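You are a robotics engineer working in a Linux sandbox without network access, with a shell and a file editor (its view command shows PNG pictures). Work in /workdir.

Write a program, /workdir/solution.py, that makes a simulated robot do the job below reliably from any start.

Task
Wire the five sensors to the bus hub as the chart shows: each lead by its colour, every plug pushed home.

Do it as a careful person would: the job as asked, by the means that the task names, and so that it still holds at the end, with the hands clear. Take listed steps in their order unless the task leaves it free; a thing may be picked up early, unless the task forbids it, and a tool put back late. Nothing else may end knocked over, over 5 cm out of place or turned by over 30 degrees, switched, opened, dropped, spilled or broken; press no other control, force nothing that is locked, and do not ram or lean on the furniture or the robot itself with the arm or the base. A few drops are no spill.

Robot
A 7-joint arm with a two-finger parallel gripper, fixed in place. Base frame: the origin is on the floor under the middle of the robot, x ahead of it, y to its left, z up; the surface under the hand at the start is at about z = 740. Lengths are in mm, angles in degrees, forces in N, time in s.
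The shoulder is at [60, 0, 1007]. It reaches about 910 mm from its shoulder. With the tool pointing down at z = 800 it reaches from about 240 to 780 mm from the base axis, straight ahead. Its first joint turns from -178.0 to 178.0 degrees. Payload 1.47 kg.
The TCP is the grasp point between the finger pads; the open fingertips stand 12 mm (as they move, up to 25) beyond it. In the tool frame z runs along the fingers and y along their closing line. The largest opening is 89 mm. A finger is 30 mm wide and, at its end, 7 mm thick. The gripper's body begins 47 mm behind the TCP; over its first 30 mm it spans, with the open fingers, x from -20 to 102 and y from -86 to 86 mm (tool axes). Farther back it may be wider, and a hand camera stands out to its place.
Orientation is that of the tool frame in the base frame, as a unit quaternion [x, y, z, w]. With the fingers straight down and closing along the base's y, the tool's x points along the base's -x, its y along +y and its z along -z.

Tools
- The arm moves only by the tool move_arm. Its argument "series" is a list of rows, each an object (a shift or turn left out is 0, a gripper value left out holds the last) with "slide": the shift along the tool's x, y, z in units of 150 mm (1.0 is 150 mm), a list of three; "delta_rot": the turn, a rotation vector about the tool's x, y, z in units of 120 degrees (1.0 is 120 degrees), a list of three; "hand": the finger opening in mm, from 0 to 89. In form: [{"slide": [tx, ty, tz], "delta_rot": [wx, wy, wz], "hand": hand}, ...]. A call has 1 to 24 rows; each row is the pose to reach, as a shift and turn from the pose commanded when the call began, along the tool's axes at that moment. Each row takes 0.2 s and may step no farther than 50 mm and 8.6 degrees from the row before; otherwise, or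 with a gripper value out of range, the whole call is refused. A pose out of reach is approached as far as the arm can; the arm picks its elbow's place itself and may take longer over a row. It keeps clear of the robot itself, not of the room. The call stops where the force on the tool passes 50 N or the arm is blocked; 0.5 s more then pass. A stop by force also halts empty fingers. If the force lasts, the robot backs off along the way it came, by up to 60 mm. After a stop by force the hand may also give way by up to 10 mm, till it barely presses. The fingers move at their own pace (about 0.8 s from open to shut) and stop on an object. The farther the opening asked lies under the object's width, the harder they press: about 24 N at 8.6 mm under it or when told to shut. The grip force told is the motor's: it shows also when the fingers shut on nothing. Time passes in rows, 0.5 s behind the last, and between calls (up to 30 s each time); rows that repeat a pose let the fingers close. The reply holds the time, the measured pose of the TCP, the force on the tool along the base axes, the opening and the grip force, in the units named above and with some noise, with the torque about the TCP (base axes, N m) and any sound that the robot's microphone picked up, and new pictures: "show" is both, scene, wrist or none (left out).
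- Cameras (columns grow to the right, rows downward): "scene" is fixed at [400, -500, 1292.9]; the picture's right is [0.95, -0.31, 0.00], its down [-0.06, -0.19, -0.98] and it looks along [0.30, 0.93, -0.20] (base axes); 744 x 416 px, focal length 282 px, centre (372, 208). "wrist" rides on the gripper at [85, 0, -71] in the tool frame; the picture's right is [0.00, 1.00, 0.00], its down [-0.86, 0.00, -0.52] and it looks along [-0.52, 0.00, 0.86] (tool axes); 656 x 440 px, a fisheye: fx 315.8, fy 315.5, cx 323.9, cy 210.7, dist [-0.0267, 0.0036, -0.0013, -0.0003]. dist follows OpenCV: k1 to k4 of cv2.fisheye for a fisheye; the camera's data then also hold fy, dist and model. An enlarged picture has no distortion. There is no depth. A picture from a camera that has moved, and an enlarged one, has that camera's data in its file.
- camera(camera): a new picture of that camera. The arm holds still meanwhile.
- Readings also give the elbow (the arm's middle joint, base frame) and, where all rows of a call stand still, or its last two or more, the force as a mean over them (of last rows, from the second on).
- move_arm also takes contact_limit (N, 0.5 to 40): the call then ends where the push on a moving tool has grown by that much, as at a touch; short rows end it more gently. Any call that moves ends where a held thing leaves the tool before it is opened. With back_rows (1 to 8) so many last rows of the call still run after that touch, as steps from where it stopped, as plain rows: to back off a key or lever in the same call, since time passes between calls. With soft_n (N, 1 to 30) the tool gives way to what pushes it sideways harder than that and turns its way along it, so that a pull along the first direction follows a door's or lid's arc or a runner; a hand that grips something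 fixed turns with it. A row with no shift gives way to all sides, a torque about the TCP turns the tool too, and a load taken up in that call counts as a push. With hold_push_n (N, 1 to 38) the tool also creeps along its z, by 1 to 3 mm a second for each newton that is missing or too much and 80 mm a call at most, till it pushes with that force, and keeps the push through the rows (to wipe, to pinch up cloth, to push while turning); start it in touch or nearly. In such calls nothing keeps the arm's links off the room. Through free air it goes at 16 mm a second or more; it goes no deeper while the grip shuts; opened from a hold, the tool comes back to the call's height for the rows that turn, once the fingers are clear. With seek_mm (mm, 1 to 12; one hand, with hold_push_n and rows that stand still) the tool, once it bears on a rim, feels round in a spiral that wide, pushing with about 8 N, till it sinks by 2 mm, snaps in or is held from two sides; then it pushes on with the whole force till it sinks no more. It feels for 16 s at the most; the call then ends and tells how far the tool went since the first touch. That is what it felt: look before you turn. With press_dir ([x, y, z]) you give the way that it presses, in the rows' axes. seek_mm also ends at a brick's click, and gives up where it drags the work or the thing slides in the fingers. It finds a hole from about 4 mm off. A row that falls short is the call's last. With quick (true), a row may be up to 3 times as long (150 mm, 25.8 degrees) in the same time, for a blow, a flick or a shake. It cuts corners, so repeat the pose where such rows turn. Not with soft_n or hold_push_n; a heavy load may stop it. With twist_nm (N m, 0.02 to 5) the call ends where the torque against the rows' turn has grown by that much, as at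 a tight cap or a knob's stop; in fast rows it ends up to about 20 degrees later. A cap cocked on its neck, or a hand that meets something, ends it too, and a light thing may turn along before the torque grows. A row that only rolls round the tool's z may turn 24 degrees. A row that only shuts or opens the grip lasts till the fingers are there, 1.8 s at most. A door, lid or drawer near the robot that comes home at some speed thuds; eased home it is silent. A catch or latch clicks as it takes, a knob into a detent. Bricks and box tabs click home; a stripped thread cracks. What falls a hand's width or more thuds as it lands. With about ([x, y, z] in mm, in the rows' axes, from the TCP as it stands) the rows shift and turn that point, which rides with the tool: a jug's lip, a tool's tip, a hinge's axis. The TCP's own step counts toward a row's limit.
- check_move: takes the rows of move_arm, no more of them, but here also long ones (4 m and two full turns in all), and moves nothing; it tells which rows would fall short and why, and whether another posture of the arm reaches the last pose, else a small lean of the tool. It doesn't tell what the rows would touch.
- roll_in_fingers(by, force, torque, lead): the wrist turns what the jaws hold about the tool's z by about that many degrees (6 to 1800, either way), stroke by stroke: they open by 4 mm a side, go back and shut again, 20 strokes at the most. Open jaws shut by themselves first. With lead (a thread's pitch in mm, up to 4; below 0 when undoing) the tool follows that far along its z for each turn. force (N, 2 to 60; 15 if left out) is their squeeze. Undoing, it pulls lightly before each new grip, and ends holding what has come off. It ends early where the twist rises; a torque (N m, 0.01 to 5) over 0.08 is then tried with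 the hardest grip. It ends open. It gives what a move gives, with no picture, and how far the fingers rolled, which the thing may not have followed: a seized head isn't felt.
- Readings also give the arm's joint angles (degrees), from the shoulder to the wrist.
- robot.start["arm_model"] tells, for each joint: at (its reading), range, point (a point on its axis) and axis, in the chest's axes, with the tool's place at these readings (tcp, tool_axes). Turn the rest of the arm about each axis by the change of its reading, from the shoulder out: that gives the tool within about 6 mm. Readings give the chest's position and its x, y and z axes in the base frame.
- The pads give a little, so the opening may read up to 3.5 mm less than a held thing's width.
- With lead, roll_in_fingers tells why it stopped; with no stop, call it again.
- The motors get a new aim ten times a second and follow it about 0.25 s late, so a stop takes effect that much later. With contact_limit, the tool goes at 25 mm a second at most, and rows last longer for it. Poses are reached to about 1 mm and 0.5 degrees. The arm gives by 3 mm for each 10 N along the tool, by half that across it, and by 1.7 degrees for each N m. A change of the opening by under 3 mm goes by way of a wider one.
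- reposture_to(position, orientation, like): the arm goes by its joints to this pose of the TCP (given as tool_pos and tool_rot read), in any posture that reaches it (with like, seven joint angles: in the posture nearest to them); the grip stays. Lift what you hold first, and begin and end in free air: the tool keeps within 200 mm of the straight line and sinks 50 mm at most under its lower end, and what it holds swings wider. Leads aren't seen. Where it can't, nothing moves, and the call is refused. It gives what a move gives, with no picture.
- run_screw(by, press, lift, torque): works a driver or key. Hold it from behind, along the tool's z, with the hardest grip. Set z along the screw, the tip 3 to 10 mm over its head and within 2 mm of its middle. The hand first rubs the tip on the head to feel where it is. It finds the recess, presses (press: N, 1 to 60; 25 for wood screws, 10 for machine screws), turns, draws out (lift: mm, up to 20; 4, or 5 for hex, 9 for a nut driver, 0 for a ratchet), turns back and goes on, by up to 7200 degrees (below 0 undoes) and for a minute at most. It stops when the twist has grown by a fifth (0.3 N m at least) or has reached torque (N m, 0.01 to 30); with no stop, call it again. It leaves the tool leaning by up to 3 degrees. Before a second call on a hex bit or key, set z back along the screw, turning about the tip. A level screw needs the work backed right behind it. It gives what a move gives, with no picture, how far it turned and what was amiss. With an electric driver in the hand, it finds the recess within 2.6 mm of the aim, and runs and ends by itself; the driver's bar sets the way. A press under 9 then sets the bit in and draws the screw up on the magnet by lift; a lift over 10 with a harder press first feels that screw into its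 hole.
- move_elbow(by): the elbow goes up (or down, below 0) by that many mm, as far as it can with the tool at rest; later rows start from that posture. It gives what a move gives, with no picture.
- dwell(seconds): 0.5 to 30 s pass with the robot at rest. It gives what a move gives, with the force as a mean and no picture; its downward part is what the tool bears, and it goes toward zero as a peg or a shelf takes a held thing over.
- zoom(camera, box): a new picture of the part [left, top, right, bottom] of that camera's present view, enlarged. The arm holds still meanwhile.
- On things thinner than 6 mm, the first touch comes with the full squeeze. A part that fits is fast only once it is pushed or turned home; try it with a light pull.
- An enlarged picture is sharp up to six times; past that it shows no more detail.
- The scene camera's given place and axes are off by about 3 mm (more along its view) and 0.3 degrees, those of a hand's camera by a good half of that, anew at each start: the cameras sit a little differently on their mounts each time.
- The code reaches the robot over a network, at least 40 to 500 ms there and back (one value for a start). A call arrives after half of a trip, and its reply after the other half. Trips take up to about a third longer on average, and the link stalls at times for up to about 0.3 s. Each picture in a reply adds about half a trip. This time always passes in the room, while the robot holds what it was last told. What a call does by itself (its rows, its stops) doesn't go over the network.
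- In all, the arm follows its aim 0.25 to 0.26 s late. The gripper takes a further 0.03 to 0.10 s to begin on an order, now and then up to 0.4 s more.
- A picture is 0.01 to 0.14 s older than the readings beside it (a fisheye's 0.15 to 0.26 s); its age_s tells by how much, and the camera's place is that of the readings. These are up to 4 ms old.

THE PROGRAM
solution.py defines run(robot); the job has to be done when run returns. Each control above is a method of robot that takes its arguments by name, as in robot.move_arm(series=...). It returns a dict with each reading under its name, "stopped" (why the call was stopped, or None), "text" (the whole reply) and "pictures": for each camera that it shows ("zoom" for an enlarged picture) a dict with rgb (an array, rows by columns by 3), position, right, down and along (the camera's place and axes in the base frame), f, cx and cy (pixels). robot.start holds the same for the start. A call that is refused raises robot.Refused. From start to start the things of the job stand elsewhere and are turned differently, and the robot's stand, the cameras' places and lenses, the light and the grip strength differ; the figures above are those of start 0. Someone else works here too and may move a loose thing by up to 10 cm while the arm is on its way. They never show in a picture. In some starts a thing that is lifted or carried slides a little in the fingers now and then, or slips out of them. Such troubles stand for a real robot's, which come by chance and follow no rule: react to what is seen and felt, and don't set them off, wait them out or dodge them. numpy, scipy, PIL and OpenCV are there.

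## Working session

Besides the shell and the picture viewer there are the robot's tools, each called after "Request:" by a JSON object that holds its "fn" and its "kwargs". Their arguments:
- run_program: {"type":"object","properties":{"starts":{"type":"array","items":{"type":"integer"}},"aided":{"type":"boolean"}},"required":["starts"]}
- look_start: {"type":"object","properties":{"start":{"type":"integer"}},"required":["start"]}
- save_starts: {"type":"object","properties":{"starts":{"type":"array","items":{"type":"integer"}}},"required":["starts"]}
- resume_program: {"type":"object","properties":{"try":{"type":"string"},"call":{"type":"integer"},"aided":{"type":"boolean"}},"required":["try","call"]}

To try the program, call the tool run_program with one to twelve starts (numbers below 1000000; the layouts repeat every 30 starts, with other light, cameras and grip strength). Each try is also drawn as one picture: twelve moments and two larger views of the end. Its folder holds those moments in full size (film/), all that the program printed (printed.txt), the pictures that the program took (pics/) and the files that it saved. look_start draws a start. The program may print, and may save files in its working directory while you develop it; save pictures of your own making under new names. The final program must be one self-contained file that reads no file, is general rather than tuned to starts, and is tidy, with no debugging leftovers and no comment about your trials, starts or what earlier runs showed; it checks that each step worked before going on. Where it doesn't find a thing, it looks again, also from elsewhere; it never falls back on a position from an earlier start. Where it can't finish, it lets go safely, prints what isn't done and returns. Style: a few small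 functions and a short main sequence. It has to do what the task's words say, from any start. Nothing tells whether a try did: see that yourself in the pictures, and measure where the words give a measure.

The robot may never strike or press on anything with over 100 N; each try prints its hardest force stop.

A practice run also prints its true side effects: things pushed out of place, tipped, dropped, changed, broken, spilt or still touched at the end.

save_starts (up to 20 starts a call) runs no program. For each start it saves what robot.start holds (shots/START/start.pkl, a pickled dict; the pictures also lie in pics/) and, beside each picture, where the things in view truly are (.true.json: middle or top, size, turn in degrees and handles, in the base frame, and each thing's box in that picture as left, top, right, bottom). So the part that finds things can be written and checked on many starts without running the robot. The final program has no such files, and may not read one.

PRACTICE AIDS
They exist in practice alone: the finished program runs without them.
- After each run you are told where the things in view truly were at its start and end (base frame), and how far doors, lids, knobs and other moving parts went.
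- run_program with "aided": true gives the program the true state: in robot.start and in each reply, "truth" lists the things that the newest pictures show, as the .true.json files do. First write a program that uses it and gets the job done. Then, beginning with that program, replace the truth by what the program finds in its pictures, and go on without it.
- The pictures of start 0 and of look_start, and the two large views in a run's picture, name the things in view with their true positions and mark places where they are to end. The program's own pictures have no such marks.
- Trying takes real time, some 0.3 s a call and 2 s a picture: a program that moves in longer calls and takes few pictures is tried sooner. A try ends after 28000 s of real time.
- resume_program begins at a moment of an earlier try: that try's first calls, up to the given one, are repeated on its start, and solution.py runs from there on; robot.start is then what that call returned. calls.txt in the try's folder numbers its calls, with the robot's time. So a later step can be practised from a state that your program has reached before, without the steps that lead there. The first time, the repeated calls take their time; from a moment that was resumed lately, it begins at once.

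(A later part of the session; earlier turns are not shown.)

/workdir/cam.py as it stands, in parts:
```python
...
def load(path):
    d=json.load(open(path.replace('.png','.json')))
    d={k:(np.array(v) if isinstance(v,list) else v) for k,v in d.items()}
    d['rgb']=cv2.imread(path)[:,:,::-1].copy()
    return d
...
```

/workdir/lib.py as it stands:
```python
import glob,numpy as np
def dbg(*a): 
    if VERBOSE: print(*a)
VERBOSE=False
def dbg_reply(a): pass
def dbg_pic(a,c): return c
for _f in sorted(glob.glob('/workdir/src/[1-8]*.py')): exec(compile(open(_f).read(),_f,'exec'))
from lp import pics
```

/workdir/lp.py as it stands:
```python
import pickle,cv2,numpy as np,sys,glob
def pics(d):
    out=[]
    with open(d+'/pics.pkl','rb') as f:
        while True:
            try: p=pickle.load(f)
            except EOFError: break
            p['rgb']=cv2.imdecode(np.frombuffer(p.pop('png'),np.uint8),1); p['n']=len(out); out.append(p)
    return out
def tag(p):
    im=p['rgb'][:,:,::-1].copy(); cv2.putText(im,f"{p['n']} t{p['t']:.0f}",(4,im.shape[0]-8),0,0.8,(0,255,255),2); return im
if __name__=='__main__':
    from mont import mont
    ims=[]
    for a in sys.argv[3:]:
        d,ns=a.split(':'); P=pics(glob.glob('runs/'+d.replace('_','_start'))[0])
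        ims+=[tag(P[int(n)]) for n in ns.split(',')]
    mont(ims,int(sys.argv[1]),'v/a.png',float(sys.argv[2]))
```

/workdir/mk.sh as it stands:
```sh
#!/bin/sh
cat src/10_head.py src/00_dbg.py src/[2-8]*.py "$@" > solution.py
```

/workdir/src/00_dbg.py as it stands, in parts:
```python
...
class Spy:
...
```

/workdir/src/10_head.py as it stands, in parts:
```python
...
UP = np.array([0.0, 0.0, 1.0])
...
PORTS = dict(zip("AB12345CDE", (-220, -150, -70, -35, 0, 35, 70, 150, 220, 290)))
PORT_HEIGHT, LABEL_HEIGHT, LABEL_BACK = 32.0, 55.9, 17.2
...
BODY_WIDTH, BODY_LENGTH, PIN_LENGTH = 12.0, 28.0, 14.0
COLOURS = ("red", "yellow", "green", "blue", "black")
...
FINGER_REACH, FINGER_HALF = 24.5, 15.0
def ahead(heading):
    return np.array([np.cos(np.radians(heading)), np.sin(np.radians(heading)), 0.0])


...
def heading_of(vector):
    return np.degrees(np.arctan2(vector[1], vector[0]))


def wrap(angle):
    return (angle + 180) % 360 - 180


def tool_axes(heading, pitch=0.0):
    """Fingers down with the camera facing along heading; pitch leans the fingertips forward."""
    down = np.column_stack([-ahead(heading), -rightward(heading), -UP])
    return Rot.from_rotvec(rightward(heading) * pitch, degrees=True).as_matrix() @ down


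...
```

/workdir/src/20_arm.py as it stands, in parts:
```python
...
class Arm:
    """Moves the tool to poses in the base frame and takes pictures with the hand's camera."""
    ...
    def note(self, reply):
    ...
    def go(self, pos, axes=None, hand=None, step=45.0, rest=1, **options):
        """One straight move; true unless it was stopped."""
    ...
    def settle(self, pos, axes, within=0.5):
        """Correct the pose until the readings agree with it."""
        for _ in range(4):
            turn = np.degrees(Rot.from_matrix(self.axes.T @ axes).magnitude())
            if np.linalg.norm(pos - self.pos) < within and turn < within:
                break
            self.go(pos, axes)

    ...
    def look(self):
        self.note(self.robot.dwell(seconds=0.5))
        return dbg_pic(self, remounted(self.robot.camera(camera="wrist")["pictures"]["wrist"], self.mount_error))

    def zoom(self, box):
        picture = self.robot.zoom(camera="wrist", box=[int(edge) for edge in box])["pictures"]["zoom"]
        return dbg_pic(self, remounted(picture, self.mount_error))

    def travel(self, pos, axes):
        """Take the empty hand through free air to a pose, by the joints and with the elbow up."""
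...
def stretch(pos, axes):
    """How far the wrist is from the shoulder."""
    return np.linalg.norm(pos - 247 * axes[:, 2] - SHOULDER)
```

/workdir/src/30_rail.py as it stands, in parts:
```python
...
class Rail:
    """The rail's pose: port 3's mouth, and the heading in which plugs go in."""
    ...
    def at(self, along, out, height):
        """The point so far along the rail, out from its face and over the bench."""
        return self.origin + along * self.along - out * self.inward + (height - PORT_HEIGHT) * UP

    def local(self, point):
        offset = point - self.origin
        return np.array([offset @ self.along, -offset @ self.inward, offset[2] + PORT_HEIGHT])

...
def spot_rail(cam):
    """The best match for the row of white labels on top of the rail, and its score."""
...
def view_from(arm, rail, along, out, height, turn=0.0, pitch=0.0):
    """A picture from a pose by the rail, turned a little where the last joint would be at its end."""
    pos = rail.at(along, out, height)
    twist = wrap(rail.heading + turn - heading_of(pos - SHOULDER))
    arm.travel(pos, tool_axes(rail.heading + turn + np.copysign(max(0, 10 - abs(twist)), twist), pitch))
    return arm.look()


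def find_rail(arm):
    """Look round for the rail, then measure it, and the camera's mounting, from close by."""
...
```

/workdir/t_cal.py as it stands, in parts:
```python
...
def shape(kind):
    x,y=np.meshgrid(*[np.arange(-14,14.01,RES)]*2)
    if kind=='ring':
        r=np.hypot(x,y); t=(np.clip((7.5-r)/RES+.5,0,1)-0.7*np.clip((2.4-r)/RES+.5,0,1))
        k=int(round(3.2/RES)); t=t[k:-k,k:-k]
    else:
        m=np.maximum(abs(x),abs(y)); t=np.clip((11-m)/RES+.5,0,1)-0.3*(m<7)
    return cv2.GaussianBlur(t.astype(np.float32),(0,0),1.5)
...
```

View /workdir/v/a.png

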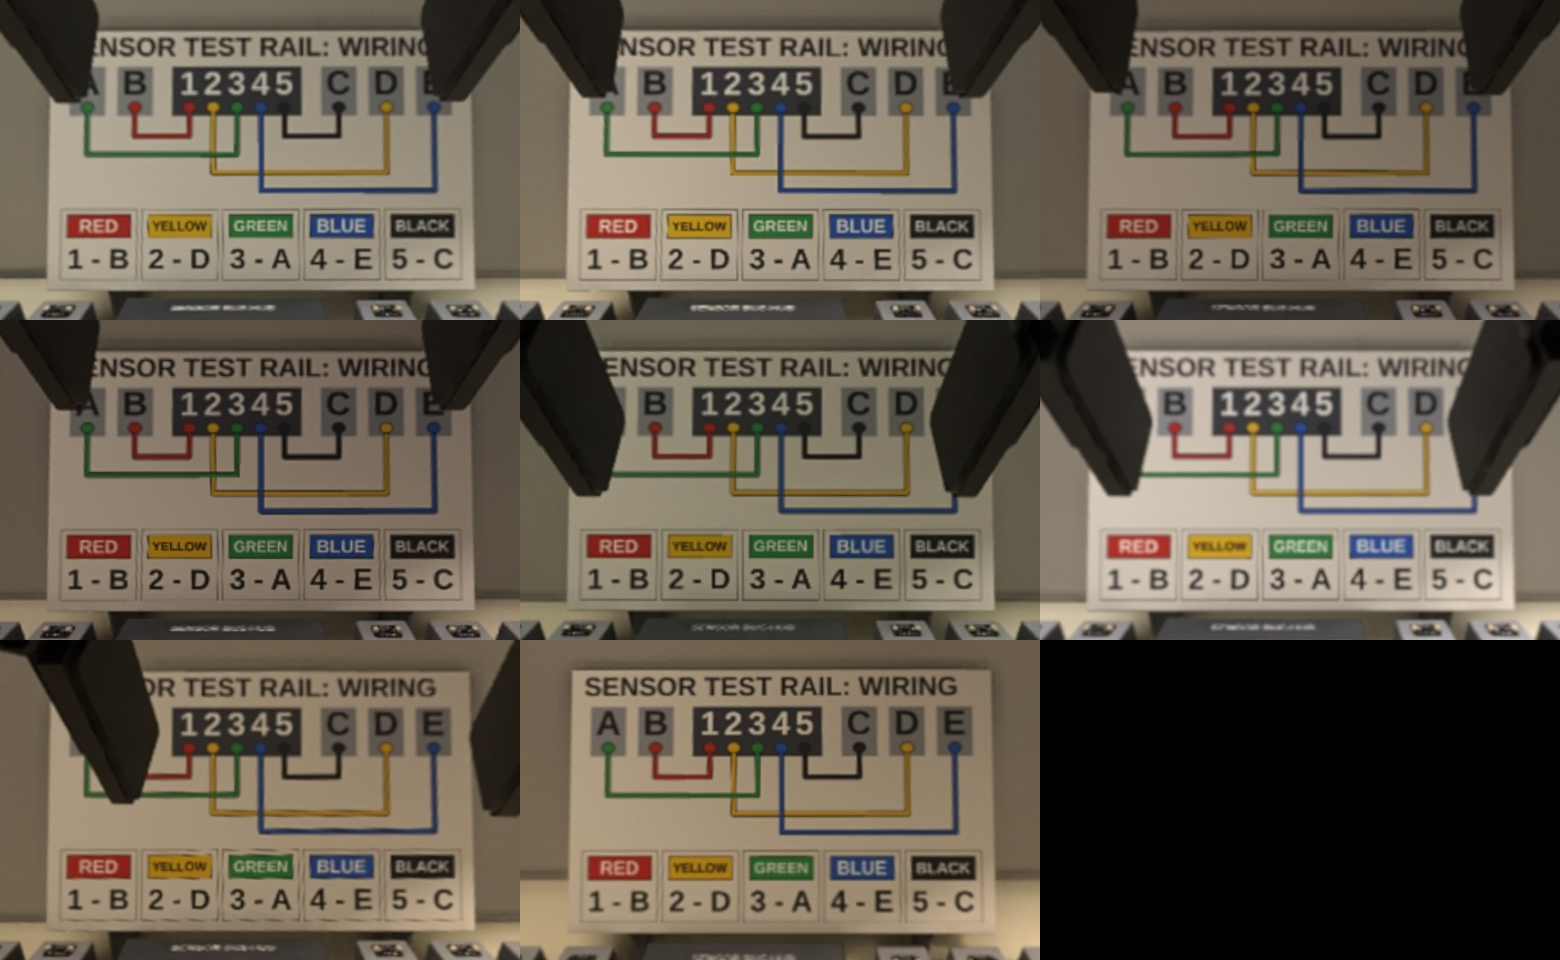

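```bash
cd /workdir && cat > t_lay.py <<'E'
from lib import *
import pickle,json
out={}
for i in range(30):
    s=pickle.load(open(f'shots/{i}/start.pkl','rb'))
    th={}
    for c in('scene','wrist'):
        for t in json.load(open(f'shots/{i}/pics/000_{c}.true.json'))['things']: th[(t['name'],tuple(t['centre']))]=t
    cam={k:(np.array(v) if isinstance(v,list) else v) for k,v in s['pictures']['wrist'].items()}
    sc,rail=spot_rail(cam)
    L={c:sorted([(*rail.local(np.array(t['centre'])+7*ahead(t['yaw']+90))[:2],wrap(t['yaw']+90-rail.heading)) for t in th.values() if t['name']==c+' plug']) for c in COLOURS}
    if sc>0.48: out[i]=(rail.origin,rail.heading,L)
    print(i,round(sc,2),rail.origin[:2].round(),round(rail.heading),' '.join(f"{c[:3]}({L[c][0][0]:.0f},{L[c][1][0]:.0f};{L[c][0][1]:.0f};{L[c][0][2]:.0f})" for c in ('blue','red','black','green','yellow')) if sc>.48 else '')
pickle.dump(out,open('lay.pkl','wb'))
E
python t_lay.py
```

```text
0 0.56 [368. 594.] 43 blu(-231,-188;36;27) red(-125,-81;64;23) bla(69,116;19;12) gre(191,240;-2;-4) yel(246,288;108;29)
1 0.56 [369. 600.] 43 blu(-251,-205;62;14) red(-69,-22;26;-14) bla(30,78;70;-4) gre(156,203;54;-9) yel(286,329;15;-27)
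2 0.47 [402. 558.] 43 
3 0.56 [583. 160.] -2 blu(-232,-184;76;-2) red(-113,-65;47;4) bla(-18,31;23;-6) gre(93,141;98;4) yel(214,260;131;-13)
4 0.58 [441. 457.] 46 blu(-213,-166;105;8) red(-66,-19;134;19) bla(-4,44;20;-8) gre(119,166;35;-3) yel(269,317;39;-2)
5 0.53 [367. 593.] 42 blu(-263,-215;66;10) red(-79,-36;113;26) bla(-8,44;18;-3) gre(126,173;36;-12) yel(203,250;165;14)
6 0.44 [584. 432.] 48 
7 0.54 [441. 527.] 46 blu(-247,-201;101;19) red(-115,-71;68;23) bla(-22,20;64;29) gre(27,75;167;-5) yel(231,279;63;-9)
8 0.59 [581.  58.] 2 blu(-231,-189;38;29) red(-124,-80;5;-29) bla(-14,32;97;17) gre(93,141;93;14) yel(194,238;119;23)
9 0.49 [444. 454.] 47 blu(-263,-216;30;-7) red(-90,-44;63;11) bla(54,100;26;-15) gre(100,143;117;-26) yel(204,250;31;-17)
10 0.51 [335. 560.] 47 blu(-198,-150;112;1) red(-96,-51;8;-20) bla(13,56;99;-25) gre(94,139;18;-18) yel(227,275;45;9)
11 0.54 [334. 559.] 47 blu(-202,-163;129;30) red(-100,-57;78;-12) bla(-9,38;15;3) gre(106,154;76;-8) yel(275,322;59;-12)
12 0.46 [406. 559.] 49 
13 0.59 [478. 491.] 46 blu(-230,-184;95;15) red(-90,-45;134;19) bla(-26,22;22;7) gre(149,197;72;-6) yel(137,186;136;-3)
14 0.58 [336. 563.] 47 blu(-155,-115;44;34) red(-79,-38;103;-32) bla(29,77;37;3) gre(136,179;96;9) yel(282,330;50;-18)
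15 0.51 [334. 555.] 46 blu(-234,-187;103;-12) red(-114,-69;37;20) bla(-21,28;83;0) gre(79,128;56;-4) yel(201,236;63;-32)
16 0.46 [445. 471.] 46 
17 0.58 [407. 491.] 43 blu(-266,-227;29;-36) red(-118,-75;31;-26) bla(35,83;28;15) gre(158,205;81;-14) yel(267,312;40;-20)
18 0.52 [405. 491.] 47 blu(-248,-205;41;-25) red(-94,-50;101;-22) bla(75,123;27;-3) gre(30,77;144;-16) yel(271,316;73;21)
19 0.52 [363. 521.] 46 blu(-248,-200;15;7) red(-99,-51;22;-10) bla(26,71;8;-18) gre(129,171;121;29) yel(288,335;26;12)
20 0.58 [585. 157.] 2 blu(-177,-129;100;4) red(-85,-39;10;-17) bla(1,48;49;-12) gre(128,162;34;14) yel(243,288;45;-19)
21 0.58 [437. 526.] 43 blu(-229,-186;103;28) red(-75,-31;136;31) bla(31,76;95;8) gre(123,163;50;29) yel(211,268;42;-2)
22 0.5 [440. 451.] 48 blu(-240,-191;4;-2) red(-96,-54;51;-27) bla(-21,22;17;-27) gre(117,165;30;12) yel(250,298;68;-18)
23 0.51 [337. 556.] 46 blu(-186,-143;45;-28) red(-112,-69;1;-29) bla(24,70;31;-18) gre(70,118;139;10) yel(224,264;109;-31)
24 0.58 [405. 565.] 43 blu(-236,-192;91;-21) red(-62,-15;136;13) bla(-39,1;44;35) gre(176,223;52;10) yel(145,193;162;10)
25 0.47 [408. 556.] 46 
26 0.51 [374. 528.] 43 blu(-269,-223;28;-18) red(-130,-85;91;17) bla(-30,13;81;28) gre(132,168;52;7) yel(188,235;123;9)
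27 0.59 [336. 558.] 46 blu(-216,-170;103;-16) red(-121,-73;83;13) bla(30,78;76;-1) gre(139,183;74;24) yel(266,307;68;-29)
28 0.58 [584. 157.] 1 blu(-200,-157;140;-27) red(-114,-69;107;23) bla(-56,-12;20;-24) gre(92,141;57;8) yel(257,305;29;4)
29 0.51 [370. 595.] 43 blu(-216,-175;37;38) red(-108,-56;15;-15) bla(-33,14;107;7) gre(100,148;84;2) yel(199,238;85;36)
```

```bash
cd /workdir && cat > t_lay.py <<'E'
from lib import *
import pickle,json
out={}
for i in range(30):
    s=pickle.load(open(f'shots/{i}/start.pkl','rb'))
    th={}
    for c in('scene','wrist'):
        for t in json.load(open(f'shots/{i}/pics/000_{c}.true.json'))['things']: th[(t['name'],tuple(t['centre']))]=t
    cam={k:(np.array(v) if isinstance(v,list) else v) for k,v in s['pictures']['wrist'].items()}
    sc,r=spot_rail(cam)
    ref=Rail([371,597,772],45) if r.heading>20 else Rail([585,160,772],0)
    l=np.round(ref.local(r.origin)/50)*50; rail=Rail(ref.at(l[0],l[1],32),ref.heading)
    L={c:sorted([(*rail.local(np.array(t['centre'])+7*ahead(t['yaw']+90))[:2],wrap(t['yaw']+90-rail.heading)) for t in th.values() if t['name']==c+' plug']) for c in COLOURS}
    out[i]=(rail.origin,rail.heading,L)
    print(i,rail.origin[:2].round(),round(np.linalg.norm(rail.origin-r.origin)),end='; ')
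pickle.dump(out,open('lay.pkl','wb'))
E
python t_lay.py
cat > src/60_plan.py <<'E'

# ---------------------------------------------------------------- the order of the moves
# Places on the bench are complex numbers here: along the rail + 1j * out from its face.

LEAD_LENGTH = 480.0
RESTS = np.array([along + 1j * out for along in np.arange(-260, 331, 18.5) for out in (35, 90)])


def arc_gaps(points, ends, laid):
    """How far points lie outside each lead's U (below 0: inside), and when its nearer leg was laid."""
    left, right = ends[:, None, :, 0], ends[:, None, :, 1]
    half = abs(right - left) / 2
    local = (points[..., None] - (left + right) / 2) * np.exp(-1j * np.angle(right - left))
    leg = (LEAD_LENGTH - np.pi * half) / 2
    gap = np.hypot(local.real, np.maximum(local.imag - leg, 0)) - half
    gap = np.where(local.imag < -PIN_LENGTH, np.hypot(gap, local.imag + PIN_LENGTH), gap)
    return gap, np.where(local.real < 0, laid[:, None, :, 0], laid[:, None, :, 1])


def lifting_cost(ends, laid, lead, end, goals):
    """The cost of taking a plug to goals: for cables in the fingers' way, and for hooking round a later lead."""
    others = np.arange(ends.shape[1]) != lead
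    gap, since = arc_gaps(ends[:, lead, end, None] + 18j, ends[:, others], laid[:, others])
    above = since > laid[:, lead, end, None, None]
    crowded = np.clip((30 - abs(gap)) / 12, 0, 1) * np.where(since > 0, 6, 0.5)
    beyond = np.maximum(arc_gaps(goals + 18j, ends[:, others], laid[:, others])[0], 0)
    return (crowded + (above & (gap < 0)) * beyond / 40).sum(-1)


def landing_cost(ends, laid, lead, end, goals):
    """The cost of a plug's coming to goals: for stretching or crossing its lead, and for lying on others."""
    others = np.arange(ends.shape[1]) != lead
    span = (goals - ends[:, lead, 1 - end, None]) * (2 * end - 1)
    cost = np.maximum(abs(span) - 280, 0) / 15 + 8 * (span.real < 25)
    for back in (0j, 25j, 50j):
        gap, _ = arc_gaps(goals + back, ends[:, others], laid[:, others])
        cost = cost + (goals.imag > 0) * (2 * np.clip((32 - abs(gap)) / 12, 0, 1).sum(-1) + 0.7)
    return cost


def plan_moves(ends, laid, ports, width=60):
    """Beam search for the cheapest list of (lead, end, goal) that brings every plug to its port."""
    plugs = list(np.ndindex(ports.shape))
    ends, laid, spent, moves = ends[None], laid[None], np.zeros(1), [[]]
    while (ends[0] != ports).any():
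        options = []
        for lead, end in plugs:
            goals = np.tile(np.r_[ports[lead, end], RESTS], (len(ends), 1))
            cost = spent[:, None] + lifting_cost(ends, laid, lead, end, goals) + landing_cost(ends, laid, lead, end, goals)
            for state in np.flatnonzero(ends[:, lead, end] != ports[lead, end]):
                for goal in [0, *1 + np.argsort(cost[state, 1:])[:12]]:
                    options.append((cost[state, goal], state, lead, end, goals[state, goal]))
        options += [(spent[state], state, 0, 0, ports[0, 0]) for state in np.flatnonzero((ends == ports).all((1, 2)))]
        spent, state, lead, end, goal = map(np.array, zip(*options))
        ends, laid, rows = ends[state], laid[state], np.arange(len(state))
        ends[rows, lead, end], laid[rows, lead, end] = goal, laid.max() + 1
        outlook = spent.copy()
        for plug in plugs:
            port = np.full((len(ends), 1), ports[plug])
            left = 1 + lifting_cost(ends, laid, *plug, port) + np.minimum(landing_cost(ends, laid, *plug, port), 1.5)
            outlook += left[:, 0] * (ends[(slice(None), *plug)] != ports[plug])
        order = np.argsort(outlook)
        keep = order[np.sort(np.unique(ends[order].reshape(len(ends), -1), axis=0, return_index=True)[1])][:width]
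        moves = [moves[state[k]] + [(lead[k], end[k], goal[k])] for k in keep]
        ends, laid, spent = ends[keep], laid[keep], spent[keep]
    dbg('plan', round(spent[0], 1), ' '.join(f"{COLOURS[l][:3]}{'LR'[e]}" + (f"({g.real:.0f},{g.imag:.0f})" if g.imag else '') for l, e, g in moves[0]))  #DBG
    return moves[0]
E
cat > t_plan.py <<'E'
import lib,pickle,time,sys
from lib import *
lib.VERBOSE=True
lay=pickle.load(open('lay.pkl','rb'))
W={'red':'B1','yellow':'2D','green':'A3','blue':'4E','black':'5C'}
ports=np.array([[PORTS[p] for p in W[c]] for c in COLOURS],complex)
for i in range(int(sys.argv[1])):
    L=lay[i][2]; ends=np.array([[s+1j*d for s,d,h in L[c]] for c in COLOURS])
    t=time.time(); print(i,end=' '); plan_moves(ends,np.zeros((5,2)),ports,int(sys.argv[2]))
print(time.time()-t)
E
python t_plan.py 30 60
```

```text
0 [371. 597.] 4; 1 [371. 597.] 4; 2 [406. 562.] 6; 3 [585. 160.] 2; 4 [442. 456.] 1; 5 [371. 597.] 6; 6 [583. 456.] 24; 7 [442. 526.] 0; 8 [585.  60.] 4; 9 [442. 456.] 3; 10 [336. 562.] 2; 11 [336. 562.] 3; 12 [406. 562.] 3; 13 [477. 491.] 1; 14 [336. 562.] 1; 15 [336. 562.] 7; 16 [442. 456.] 16; 17 [406. 491.] 1; 18 [406. 491.] 2; 19 [371. 526.] 9; 20 [585. 160.] 3; 21 [442. 526.] 5; 22 [442. 456.] 4; 23 [336. 562.] 5; 24 [406. 562.] 4; 25 [406. 562.] 6; 26 [371. 526.] 3; 27 [336. 562.] 4; 28 [585. 160.] 3; 29 [371. 597.] 2; 0 plan 12.7 redR redL greL(-38,35) blaL greR yelL(184,35) yelR greL(-242,90) yelL blaR bluR(110,35) bluL bluR greL
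1 plan 17.4 redL redR blaL(-112,35) greL(-38,90) greR blaR blaL greL(-112,35) yelL(184,35) yelR yelL bluL bluR greL
2 plan 18.5 yelL(184,90) yelR yelL greL(110,35) redR blaR(258,35) greR(147,35) bluR(73,35) redL bluL(36,35) greL(-112,90) bluR bluL blaL greR blaR greL
3 plan 16.3 redL(-149,35) redR redL greL(-112,90) blaR greR blaL yelL(184,35) yelR yelL bluL bluR greL
4 plan 37.5 yelL(73,90) greL(128,90) yelR greR(202,35) redL(-112,90) blaL(-75,35) greL(147,35) blaR(110,35) yelL(18,90) redR greR(295,35) yelL blaL greL(258,35) blaR bluR(-186,35) redL bluR(36,35) bluL(-112,35) bluR(110,35) bluL greR greL bluR
5 plan 15.5 redL redR greL(-112,90) blaR(128,35) blaL greR blaR yelL(-1,90) yelR yelL bluL bluR greL
6 plan 14.0 yelR greR yelL blaR blaL redR greL(-112,90) redL(-260,90) greL redL bluR(-112,35) bluL(-186,35) bluR(110,35) bluL bluR
7 plan 14.3 blaR(110,35) blaL redR redL greL(-112,90) greR yelL(184,35) yelR blaR yelL bluL bluR greL
8 plan 15.4 redR redL greL(-112,35) blaL(-38,35) blaR(110,35) blaL greR yelL blaR yelR bluL bluR greL
9 plan 11.2 redL redR greL(-112,90) blaL greR yelL yelR blaR bluL bluR greL
10 plan 13.4 yelL(184,90) yelR blaL(18,90) redR greL(-112,90) blaR greR blaL yelL bluR(110,35) bluL bluR greL redL
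11 plan 12.0 redL greL(-130,35) greR(-94,35) yelL(184,35) blaR yelR blaL greR bluR(110,90) bluL yelL bluR greL redR
12 plan 10.7 redL(-260,35) blaL greL(-75,35) greR blaR bluR(110,35) bluL greL bluR yelL(184,35) yelR redR yelL redL
13 plan 15.3 redL(-130,90) yelR redR(-94,90) blaR(110,35) blaL redR greL(-75,35) greR yelL blaR bluR(110,35) bluL greL bluR redL
14 plan 20.9 bluL(-260,35) redL(-186,35) bluR(-112,90) redR greL(-75,90) blaR(128,35) blaL greR yelL(184,90) yelR yelL blaR bluL bluR greL redL
15 plan 17.3 yelL(166,90) blaR redR redL greL(-112,35) greR(36,35) yelR yelL(110,90) blaL greR yelL bluL bluR greL
16 plan 15.4 greL(-38,90) greR blaR yelL blaL bluR(-186,35) redL redR bluL bluR greL yelR
17 plan 14.3 redR redL greL(-38,90) blaR blaL greR greL(-186,35) yelL(184,35) yelR yelL bluL bluR greL
18 plan 14.4 greL(-149,35) blaR greR blaL yelL(184,90) yelR yelL bluL bluR redL greL(-112,35) redR greL
19 plan 14.5 redR redL greL(-112,90) blaR(128,90) blaL greR yelL(184,35) blaR yelR yelL bluL bluR greL
20 plan 17.5 redL(-260,90) bluR(92,90) redR bluL(-186,90) redL greL(-112,35) greR(-38,35) blaR bluR(110,90) blaL greR yelL(184,35) bluL yelR bluR greL yelL
21 plan 18.5 yelR(240,35) greL(110,35) yelL redL(-112,90) redR redL greL(-112,35) blaR(110,35) blaL greR blaR yelR bluL bluR greL
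22 plan 15.5 redL(-149,35) redR redL greL(-112,35) blaR(128,35) blaL greR yelL(184,90) yelR blaR yelL bluR(110,35) bluL bluR greL
23 plan 12.5 greL(-56,90) blaR greR bluR(92,90) greL redR yelL(128,90) redL yelR yelL bluR(110,35) blaL bluL bluR
24 plan 17.9 redL(-130,90) blaL(-94,35) blaR(110,35) redR blaL greL(-75,35) greR yelR yelL bluL bluR greL blaR redL
25 plan 14.3 redL redR greL(-112,35) greR(-38,35) blaR blaL yelL(184,90) greR yelR yelL bluL bluR greL
26 plan 14.3 greL(73,35) yelR blaR(128,90) redR redL greL(-112,35) blaL greR yelL blaR bluL bluR greL
27 plan 16.6 greL(-38,35) greR(-1,35) blaR blaL yelL(184,35) greR yelR redR bluR(-186,90) redL greL(-112,35) yelL bluR(110,35) bluL bluR greL
28 plan 15.2 yelL(184,35) yelR greL(36,90) greR(73,35) blaR greL bluR(92,90) redL blaL(-130,35) bluL greR bluR yelL blaL redR
29 plan 17.7 yelL(184,90) yelR blaL(-260,90) redR bluR(-186,35) redL greL(-112,35) blaL(-38,35) blaR(110,35) blaL greR blaR yelL bluR(110,35) bluL bluR greL
4.249378442764282
```

```bash
cd /workdir && python - <<'E'
s=open('src/60_plan.py').read()
s=s.replace("RESTS = np.array([along + 1j * out for along in np.arange(-260, 331, 18.5) for out in (35, 90)])","RESTS = np.array([along + 1j * out for along in (-265, -185, -110, -50, 0, 50, 110, 185, 255) for out in (35, 90)])")
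s=s.replace("np.maximum(abs(span) - 280, 0) / 15 + 8 * (span.real < 25)","(np.maximum(abs(span) - 280, 0) / 60) ** 3 + 20 * (span.real < 25)")
s=s.replace("[:12]]","[:8]]").replace("width=60","width=100")
open('src/60_plan.py','w').write(s)
E
python t_plan.py 30 100
```

```text
0 plan 7.8 redR blaR redL blaL greL(-110,35) yelL greR yelR bluR(110,35) bluL greL bluR
1 plan 12.0 blaR(110,35) blaL redL redR greL(-110,35) greR yelL yelR blaR bluR(110,35) bluL bluR greL
2 plan 11.3 greL greR(-185,35) redR blaR blaL yelL bluR(110,90) bluL bluR yelR greR redL
3 plan 8.1 redR redL greL(-110,90) blaR greR blaL bluR(110,35) yelL bluL bluR yelR greL
4 plan 11.3 redL bluR(-185,90) redR greR(185,35) greL(-110,90) blaR blaL yelL yelR bluR(110,35) greR bluL greL bluR
5 plan 12.0 redL redR greL(-110,90) blaR(110,35) blaL yelL yelR greR blaR bluR(110,35) bluL bluR greL
6 plan 9.4 yelR greR yelL blaR redR blaL greL(-110,35) redL greL bluR(-110,35) bluL(-185,35) bluR(110,35) bluL bluR
7 plan 9.1 redL redR greL(-110,90) blaR greR blaL yelL yelR bluR(110,35) greL bluL bluR
8 plan 10.2 blaR(110,35) blaL redR redL greL(-110,35) yelL yelR greR blaR bluR(110,35) bluL bluR greL
9 plan 7.8 redL redR greL(-110,35) greR blaL yelL blaR bluR(110,35) bluL bluR greL yelR
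10 plan 8.5 greL greR(-185,35) blaR blaL redR yelL yelR bluR(110,35) bluL greR bluR redL
11 plan 10.8 redL greL(-110,35) blaR(110,90) blaL greR blaR yelL yelR bluR(110,35) bluL greL bluR redR
12 plan 12.5 redR(0,35) blaL greL(-50,35) greR blaR yelL(185,35) yelR bluR(110,35) redR(-50,90) bluL greL yelL bluR redL redR
13 plan 7.6 redL redR blaR(110,35) blaL greL(-110,35) greR yelL blaR yelR bluR(110,35) bluL greL bluR
14 plan 17.0 yelL blaR(255,35) bluR(110,35) redL(-265,90) redR bluL(-185,90) greL(-110,90) blaL bluL bluR blaR greR greL yelR redL
15 plan 10.3 redL redR greL(-110,90) greR blaR(110,35) blaL yelL yelR blaR bluR(110,35) bluL bluR greL
16 plan 7.9 greL(-50,90) greR blaR blaL bluR(110,90) yelL bluL bluR greL redR yelR redL
17 plan 10.4 redR redL greL(-110,90) blaR blaL greR yelL yelR bluR(110,35) bluL greL bluR
18 plan 8.3 redL redR greL(-110,35) blaR greR yelL yelR blaL bluR(110,35) bluL bluR greL
19 plan 10.7 blaR(110,35) blaL redR redL greL(-110,35) greR yelL(185,90) yelR blaR bluR(110,35) bluL yelL bluR greL
20 plan 16.8 redL(-265,90) bluR(110,90) redR yelL greL(-110,35) yelR blaR(255,35) blaL bluL greR bluR greL blaR redL
21 plan 9.6 redL redR greL(-110,90) yelL blaR(110,35) greR blaL blaR yelR bluR(110,35) bluL bluR greL
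22 plan 9.4 redL redR greL(-110,35) blaR(110,35) blaL yelL greR yelR blaR bluR(110,35) bluL bluR greL
23 plan 8.3 greL(-50,90) blaR greR bluR(110,90) greL redR blaL bluL yelL bluR yelR redL
24 plan 10.8 redL redR blaR(110,35) blaL greL(-110,35) greR yelR yelL blaR bluR(110,35) bluL bluR greL
25 plan 11.5 redL redR greL(-110,35) blaL(0,35) blaR(110,35) blaL greR yelL yelR blaR bluR(110,35) bluL greL bluR
26 plan 10.9 redL redR greL(-110,35) blaR(110,35) blaL greR yelR blaR bluR(110,35) bluL greL yelL bluR
27 plan 11.1 redL bluR(-185,90) redR greL(-110,35) blaL(50,35) greR blaR blaL yelL bluR(110,90) bluL bluR yelR greL
28 plan 8.9 greL greR(-185,35) blaR blaL yelL yelR bluR(110,35) bluL bluR redR greR redL
29 plan 12.8 blaR(110,35) blaL redR yelL bluR(-185,35) redL greL(-110,35) yelR greR blaR bluR(110,35) bluL greL bluR
5.120359420776367
```

```bash
cd /workdir && cat > src/70_hand.py <<'E'

# ---------------------------------------------------------------- handling a plug

AJAR = 22.0
CARRY_HEIGHT = 68.0


class Grip:
    """How the hand holds a plug: camera ahead of the pin, fingertips leaning forward by pitch."""

    def __init__(self, pitch):
        self.pitch = pitch
        sin, cos = np.sin(np.radians(pitch)), np.cos(np.radians(pitch))
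        self.back = FINGER_REACH * sin + FINGER_HALF * cos + 3
        self.above = FINGER_REACH * cos + FINGER_HALF * sin + 1.5 - BODY_WIDTH / 2

    def pose(self, front, heading):
        """The tool's pose for a plug whose body's front is at front."""
        return front - self.back * ahead(heading) + self.above * UP, tool_axes(heading + 180, -self.pitch)

    def front(self, arm):
        """Where the held plug's front is."""
        return arm.pos + self.back * ahead(heading_of(arm.axes[:, 1]) + 90) - self.above * UP


def reaching_grip(*places):
    """The most upright grip with which the arm reaches all of the (front, heading) places."""
    for pitch in (5, 10, 15, 20):
        grip = Grip(pitch)
        if all(stretch(*grip.pose(front + 40 * UP, heading)) < 700 for front, heading in places):
            break
    return grip


def holds_plug(arm):
    return abs(arm.opening - BODY_WIDTH) < 1.8


def pick_up(arm, grip, front, heading):
    pos, axes = grip.pose(front, heading)
    arm.go(pos + 45 * UP, axes, hand=AJAR)
    arm.settle(pos + 45 * UP, axes, within=1)
    if arm.go(pos + 14 * UP, axes, step=5, contact_limit=5):
        arm.go(pos, axes, step=3, contact_limit=5)
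    dbg('pick err', arm.pos - pos)  #DBG
    arm.grip(0)
    miss = pos - arm.pos
    grip.back, grip.above = grip.back + miss @ ahead(heading), grip.above - miss[2]
    return holds_plug(arm) and arm.go(arm.pos + (CARRY_HEIGHT - BODY_WIDTH / 2) * UP, step=20)


def carry(arm, grip, front, heading):
    pos, axes = grip.pose(front, heading)
    if not arm.go(pos, axes, step=25):
        return False
    arm.settle(pos, axes, within=1)
    return holds_plug(arm)


def let_go(arm):
    arm.grip(AJAR)
    arm.go(arm.pos + 60 * UP, step=20)


def lay_down(arm, rail, grip, place, turn):
    heading = rail.heading + turn
    if not carry(arm, grip, rail.at(place.real, place.imag, CARRY_HEIGHT), heading):
        return False
    if arm.go(*grip.pose(rail.at(place.real, place.imag, 18), heading), step=5, contact_limit=5):
        arm.go(*grip.pose(rail.at(place.real, place.imag, 6), heading), step=3, contact_limit=4)
    return True


def plug_in(arm, rail, grip, port):
    def pose(gap, height=PORT_HEIGHT):
        return grip.pose(rail.at(PORTS[port], gap, height), rail.heading)

    def gap():
        return rail.local(grip.front(arm))[1]

    if not carry(arm, grip, rail.at(PORTS[port], PIN_LENGTH + 16, CARRY_HEIGHT), rail.heading):
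        return False
    arm.go(*pose(PIN_LENGTH + 16), step=5, contact_limit=6)
    for clear in (10, 5):
        arm.go(*pose(PIN_LENGTH + clear))
    dbg('aim err', rail.local(grip.front(arm)) - [PORTS[port], 0, PORT_HEIGHT])  #DBG
    arm.heard = ""
    arm.go(*pose(5), step=3, contact_limit=5)
    dbg('stage1', rail.local(grip.front(arm)) - [PORTS[port], 0, PORT_HEIGHT])  #DBG
    if gap() > PIN_LENGTH - 4.5:
        arm.note(arm.robot.move_arm(series=[{}] * 3, hold_push_n=18, seek_mm=5,
                                    press_dir=(arm.axes.T @ rail.inward).tolist()))
        dbg('seek', rail.local(grip.front(arm)) - [PORTS[port], 0, PORT_HEIGHT])  #DBG
    else:
        arm.go(arm.pos + 16 * rail.inward, step=3, contact_limit=16)
    arm.go(arm.pos + 0.15 * (arm.force @ rail.inward) * rail.inward)
    dbg('stage2', rail.local(grip.front(arm)) - [PORTS[port], 0, PORT_HEIGHT], arm.heard)  #DBG
    return "snap" in arm.heard
E
cat > ex6.py <<'E'

W={'red':'B1','yellow':'2D','green':'A3','blue':'4E','black':'5C'}
def truth_plugs(arm, rail, colour):
    out=[]
    for t in arm.robot.truth:
        if t['name']==colour+' plug':
            h=t['yaw']+90; out.append((*rail.local(np.array(t['centre'])+7*ahead(h)),wrap(h-rail.heading),t['tilt']))
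    return out
def run(robot):
    arm=Arm(Spy(robot)); rail=find_rail(arm); arm.dbg_rail=(rail.origin,rail.heading)
    view_from(arm,rail,35,80,290,0,55)
    arm.grip(AJAR)
    ports=np.array([[PORTS[p] for p in W[c]] for c in COLOURS],complex); laid=np.zeros((5,2)); plan=[]; expect=None
    for n in range(18):
        T={c:[] for c in COLOURS}
        for s in (-110,180):
            view_from(arm,rail,s,150,260,180,-5)
            for c in COLOURS: T[c]=sorted(set(T[c]+[p for p in truth_plugs(arm,rail,c) if all(np.hypot(p[0]-q[0],p[1]-q[1])>6 for q in T[c])]))
        dbg('TRUTH',' '.join(f"{c[:3]}({p[0]:.0f},{p[1]:.0f},{p[2]:.0f};{p[3]:.0f}/{p[4]})" for c in COLOURS for p in T[c] if p[2]<25 or abs(p[1])>2))
        ends=np.array([[p[0]+1j*p[1] for p in T[c]] for c in COLOURS])
        ends=np.where((abs(ends-ports)<6)&(np.array([[p[2] for p in T[c]] for c in COLOURS])>25),ports,ends)
        if (ends==ports).all(): break
        if not plan or abs(ends-expect).max()>35: plan=plan_moves(ends,laid,ports)
        lead,end,goal=plan.pop(0); p=T[COLOURS[lead]][end]
        dbg('=====',COLOURS[lead],end,goal)
        front,h=rail.at(p[0],p[1],6),rail.heading+p[3]
        span=goal-ends[lead,1-end]
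        turn=-np.sign(span.real)*np.interp(abs(span),(120,320),(0,25)) if goal.imag else 0
        grip=reaching_grip((front,h),(rail.at(goal.real,goal.imag,32),rail.heading+turn))
        arm.travel(*grip.pose(front-40*ahead(h)+90*UP,h)); arm.look()
        ok=pick_up(arm,grip,front,h)
        dbg('picked',ok,grip.pitch)
        if ok:
            arm.zoom([244,170,404,330])
            ok=lay_down(arm,rail,grip,goal,turn) if goal.imag else plug_in(arm,rail,grip,W[COLOURS[lead]][end])
        let_go(arm); dbg('done',ok)
        laid[lead,end]=laid.max()+1; expect=ends.copy(); expect[lead,end]=goal
        if not ok: plan=[]
    print('all seated' if (ends==ports).all() else 'NOT DONE',n)
E
./mk.sh ex6.py
```

```text
(no output)
```

Request:
{"fn": "run_program", "kwargs": {"starts": [30,33,31,43], "aided": true}}

```text
start 30: the program ran to its end; ended at 507 s after 357 calls; force stops 0; side effects: none; picture: runs/009_start30/film.png
truly, at the start (base frame, mm): red lead middle [203.0, 510.0, 742.0]; red plug middle [234.0, 636.0, 746.0], turned -24.0 degrees; red plug middle [278.0, 617.0, 746.0], turned -24.0 degrees; yellow lead middle [436.0, 204.0, 742.0]; yellow plug middle [453.0, 333.0, 746.0], turned -18.0 degrees; yellow plug middle [499.0, 318.0, 746.0], turned -18.0 degrees; green lead middle [411.0, 351.0, 742.0]; green plug middle [494.0, 450.0, 746.0], turned -51.0 degrees; green plug middle [525.0, 413.0, 746.0], turned -51.0 degrees; blue lead middle [161.0, 605.0, 742.0]; blue plug middle [183.0, 733.0, 746.0], turned -20.0 degrees; blue plug middle [228.0, 716.0, 746.0], turned -20.0 degrees; black lead middle [344.0, 405.0, 742.0]; black plug middle [397.0, 524.0, 746.0], turned -35.0 degrees; black plug middle [437.0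, 497.0, 746.0], turned -35.0 degrees
truly, at the end (base frame, mm): red lead middle [199.0, 582.0, 755.0]; red plug middle [260.0, 698.0, 772.0], turned -52.0 degrees; red plug middle [317.0, 642.0, 772.0], turned -45.0 degrees; yellow lead middle [355.0, 451.0, 758.0]; yellow plug middle [342.0, 617.0, 772.0], turned -45.0 degrees; yellow plug middle [522.0, 437.0, 772.0], turned -45.0 degrees; green lead middle [209.0, 588.0, 758.0]; green plug middle [211.0, 748.0, 772.0], turned -45.0 degrees; green plug middle [366.0, 593.0, 772.0], turned -45.0 degrees; blue lead middle [404.0, 402.0, 757.0]; blue plug middle [391.0, 568.0, 772.0], turned -45.0 degrees; blue plug middle [571.0, 387.0, 772.0], turned -45.0 degrees; black lead middle [355.0, 427.0, 753.0]; black plug middle [416.0, 543.0, 772.0], turned -45.0 degrees; black plug middle [472.0, 486.0, 772.0], turned -45.0 degrees
all seated 13

start 33: the program ran to its end; ended at 517 s after 353 calls; force stops 0; side effects: none; picture: runs/009_start33/film.png
truly, at the start (base frame, mm): red lead middle [405.0, 246.0, 742.0]; red plug middle [532.0, 274.0, 746.0], turned -88.0 degrees; red plug middle [533.0, 226.0, 746.0], turned -88.0 degrees; yellow lead middle [310.0, -38.0, 742.0]; yellow plug middle [439.0, -48.0, 746.0], turned -105.0 degrees; yellow plug middle [427.0, -94.0, 746.0], turned -105.0 degrees; green lead middle [348.0, 41.0, 742.0]; green plug middle [475.0, 70.0, 746.0], turned -88.0 degrees; green plug middle [476.0, 22.0, 746.0], turned -88.0 degrees; blue lead middle [378.0, 380.0, 742.0]; blue plug middle [507.0, 395.0, 746.0], turned -94.0 degrees; blue plug middle [504.0, 347.0, 746.0], turned -94.0 degrees; black lead middle [424.0, 172.0, 742.0]; black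 plug middle [554.0, 179.0, 746.0], turned -98.0 degrees; black plug middle [547.0, 131.0, 746.0], turned -98.0 degrees; orange brush block middle [440.0, 525.0, 777.0], turned -90.0 degrees
truly, at the end (base frame, mm): red lead middle [453.0, 265.0, 753.0]; red plug middle [578.0, 310.0, 772.0], turned -90.0 degrees; red plug middle [578.0, 230.0, 772.0], turned -90.0 degrees; yellow lead middle [310.0, -38.0, 742.0]; yellow plug middle [439.0, -48.0, 746.0], turned -105.0 degrees; yellow plug middle [427.0, -94.0, 746.0], turned -105.0 degrees; green lead middle [429.0, 158.0, 749.0]; green plug middle [493.0, 275.0, 746.0], turned -52.0 degrees; green plug middle [577.0, 160.0, 772.0], turned -89.0 degrees; blue lead middle [440.0, 125.0, 751.0]; blue plug middle [578.0, 125.0, 772.0], turned -90.0 degrees; blue plug middle [542.0, 54.0, 746.0], turned -109.0 degrees; black lead middle [453.0, 82.0, 747.0]; black plug middle [565.0, 184.0, 746.0], turned -68.0 degrees; black plug middle [578.0, 10.0, 772.0], turned -90.0 degrees; orange brush block middle [440.0, 525.0, 777.0], turned -90.0 degrees
NOT DONE 17

start 31: the program ran to its end; ended at 620 s after 404 calls; force stops 0; side effects: none; picture: runs/009_start31/film.png
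truly, at the start (base frame, mm): red lead middle [197.0, 545.0, 742.0]; red plug middle [296.0, 629.0, 746.0], turned -61.0 degrees; red plug middle [320.0, 587.0, 746.0], turned -61.0 degrees; yellow lead middle [432.0, 321.0, 742.0]; yellow plug middle [548.0, 380.0, 746.0], turned -74.0 degrees; yellow plug middle [561.0, 334.0, 746.0], turned -74.0 degrees; green lead middle [338.0, 356.0, 742.0]; green plug middle [431.0, 446.0, 746.0], turned -56.0 degrees; green plug middle [457.0, 406.0, 746.0], turned -56.0 degrees; blue lead middle [98.0, 613.0, 742.0]; blue plug middle [147.0, 734.0, 746.0], turned -33.0 degrees; blue plug middle [187.0, 708.0, 746.0], turned -33.0 degrees; black lead middle [249.0, 427.0, 742.0]; black plug middle [333.0, 526.0, 746.0], turned -51.0 degrees; black plug middle [363.0, 488.0, 746.0], turned -51.0 degrees
truly, at the end (base frame, mm): red lead middle [217.0, 569.0, 753.0]; red plug middle [260.0, 699.0, 772.0], turned -45.0 degrees; red plug middle [317.0, 642.0, 772.0], turned -44.0 degrees; yellow lead middle [290.0, 461.0, 750.0]; yellow plug middle [342.0, 617.0, 772.0], turned -45.0 degrees; yellow plug middle [442.0, 388.0, 746.0], turned -96.0 degrees; green lead middle [283.0, 461.0, 744.0]; green plug middle [264.0, 644.0, 746.0], turned -10.0 degrees; green plug middle [453.0, 403.0, 746.0], turned -92.0 degrees; blue lead middle [295.0, 468.0, 753.0]; blue plug middle [391.0, 568.0, 772.0], turned -45.0 degrees; blue plug middle [417.0, 491.0, 746.0], turned -65.0 degrees; black lead middle [345.0, 438.0, 754.0]; black plug middle [416.0, 543.0, 772.0], turned -45.0 degrees; black plug middle [472.0, 486.0, 772.0], turned -45.0 degrees; brown stock carton middle [820.0, 346.0, 760.0], turned -42.0 degrees
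NOT DONE 17

start 43: the program ran to its end; ended at 593 s after 378 calls; force stops 0; side effects: none; picture: runs/009_start43/film.png
truly, at the start (base frame, mm): red lead middle [284.0, 327.0, 742.0]; red plug middle [317.0, 452.0, 746.0], turned -25.0 degrees; red plug middle [360.0, 432.0, 746.0], turned -25.0 degrees; yellow lead middle [399.0, 189.0, 742.0]; yellow plug middle [476.0, 293.0, 746.0], turned -47.0 degrees; yellow plug middle [509.0, 258.0, 746.0], turned -47.0 degrees; green lead middle [448.0, 234.0, 747.0]; green plug middle [529.0, 331.0, 746.0], turned -50.0 degrees; green plug middle [560.0, 295.0, 746.0], turned -50.0 degrees; blue lead middle [202.0, 454.0, 742.0]; blue plug middle [243.0, 577.0, 746.0], turned -29.0 degrees; blue plug middle [285.0, 554.0, 746.0], turned -29.0 degrees; black lead middle [382.0, 371.0, 742.0]; black plug middle [439.0, 488.0, 746.0], turned -37.0 degrees; black plug middle [478.0, 459.0, 746.0], turned -37.0 degrees; orange brush block middle [117.0, 647.0, 777.0], turned -45.0 degrees
truly, at the end (base frame, mm): red lead middle [306.0, 475.0, 755.0]; red plug middle [423.0, 536.0, 772.0], turned -45.0 degrees; yellow lead middle [400.0, 200.0, 742.0]; yellow plug middle [484.0, 292.0, 746.0], turned -52.0 degrees; yellow plug middle [496.0, 285.0, 746.0], turned -44.0 degrees; green lead middle [355.0, 405.0, 753.0]; green plug middle [371.0, 533.0, 746.0], turned -19.0 degrees; green plug middle [472.0, 486.0, 772.0], turned -45.0 degrees; blue lead middle [202.0, 454.0, 742.0]; blue plug middle [243.0, 577.0, 746.0], turned -29.0 degrees; blue plug middle [285.0, 554.0, 746.0], turned -29.0 degrees; black lead middle [423.0, 341.0, 749.0]; black plug middle [522.0, 437.0,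 772.0], turned -45.0 degrees; black plug middle [532.0, 386.0, 746.0], turned -51.0 degrees; brown stock carton middle [926.0, 240.0, 760.0], turned -42.0 degrees
NOT DONE 17
```

```bash
cd /workdir && cat > lg.sh <<'E'
#!/bin/sh
# compact view of a log
awk '/^      \./{ if (match($0,/\[.(heard|stop|[a-z]).*/) && $0 !~ /^ *\. [0-9.]+ \[[^a-z]*F \[[^a-z]*o [0-9.]+ q \[[^a-z]*$/) { i=index($0,"] [\x27"); j=index($0,"] [\""); k=(i>0?i:j); if(k>0){ e=substr($0,k+2,110); if (e!=last) printf " {%s}", e; last=e } } next } / pic /{ if ($4=="zoom") printf " z%s",$3; next} /=====|TRUTH|plan/{printf "\n%s", $0; next} {$1=""; printf "%s;", $0}' "$1"
E
chmod +x lg.sh; ./lg.sh runs/009_start30/log.txt | cut -c1-900 | head -14
```

```text
 spot None 0.58 [368.59, 597.38, 772.0] 43.25; spot again 0.56 [367.06, 596.59, 772.0] 46.45; rail [370.14, 596.1, 771.78, 45.0, -1.91, 0.29, 0.45, 0.08, 0.06, -0.03] 58 58 rms 0.16;
42 TRUTH red(-127,62,6;21/90) red(-82,44,6;21/90) yel(241,121,6;27/90) yel(285,99,6;27/90) gre(192,9,6;-6/91) gre(240,13,6;-6/90) blu(-232,29,6;25/90) blu(-188,9,6;25/91) bla(69,25,6;10/90) bla(116,16,6;10/90)
42 plan 7.8 redR redL greL(-110,35) greR blaR yelL yelR blaL bluR(110,35) bluL greL bluR
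42 ===== red 1 (-70+0j) pick err [0.42, -1.35, 1.61]; picked True 5; z11 aim err [-0.87, 18.95, -1.2]; stage1 [-0.33, 8.13, 0.3]; {['heard: snap']} stage2 [-0.23, -2.26, 0.2] heard: snap; done True;
83 TRUTH red(-127,61,6;17/90) yel(241,121,6;27/90) yel(285,99,6;27/90) gre(192,9,6;-6/91) gre(240,13,6;-6/90) blu(-232,29,6;25/90) blu(-188,9,6;25/91) bla(69,25,6;10/90) bla(116,16,6;10/90)
83 ===== red 0 (-150+0j) pick err [-1.06, -0.65, 0.91]; picked True 5; z15 aim err [-0.03, 18.65, 0.6]; stage1 [-0.42, 4.93, 0.1]; {['heard: snap', 'stopped in row 7: the force on the tool changed by as much as was asked; the commanded pose n} stage2 [-0.54, -2.14, -0.1] heard: snap; done True;
122 TRUTH yel(241,121,6;27/90) yel(285,99,6;27/90) gre(192,9,6;-6/91) gre(240,13,6;-6/90) blu(-232,29,6;25/90) blu(-188,9,6;25/91) bla(69,25,6;10/90) bla(116,16,6;10/90)
122 ===== green 0 (-110+35j) pick err [1.26, -1.07, 0.31]; picked True 5; z19 done True;
155 TRUTH yel(241,121,6;27/90) yel(285,99,6;27/90) gre(-113,38,7;32/81) gre(238,18,6;-57/90) blu(-232,29,6;25/90) blu(-188,9,6;25/91) bla(69,25,6;10/90) bla(116,16,6;10/90)
155 ===== green 1 0j {['stopped in row 7: the force on the tool changed by as much as was asked; the commanded pose now lies on the } pick err [-1.01, 0.28, 5.41]; picked True 5; z23 aim err [-0.15, 19.24, 1.2]; {['stopped in row 6: the force on the tool changed by as much as was asked; the commanded pose now lies on the } stage1 [-0.25, 8.21, 0.0]; {['heard: snap']} stage2 [-0.17, -2.33, 0.0] heard: snap; done True;
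194 TRUTH yel(241,121,6;27/90) yel(285,99,6;27/90) gre(-114,43,6;23/89) blu(-232,29,6;25/90) blu(-188,9,6;25/91) bla(69,25,6;10/90) bla(116,16,6;10/90)
194 ===== black 1 (150+0j) pick err [-1.3, 0.21, 1.41]; picked True 5; z27 aim err [-0.36, 19.61, -1.0]; stage1 [-0.01, 6.95, 0.0]; {['heard: snap', 'stopped in row 7: the force on the tool changed by as much as was asked; the commanded pose n} stage2 [-0.12, -2.6, 0.4] heard: snap; done True;
229 TRUTH yel(241,121,6;27/90) yel(285,99,6;27/90) gre(-114,43,6;23/89) blu(-232,29,6;25/90) blu(-188,9,6;25/91) bla(69,25,6;10/90)
229 ===== yellow 0 (-35+0j) pick err [0.14, 0.34, 0.71]; picked True 5; z31 aim err [0.25, 18.49, -0.4]; stage1 [-0.45, 5.13, -0.3]; stage2 [-0.42, -1.73, -0.1] heard: snap; done True;
```

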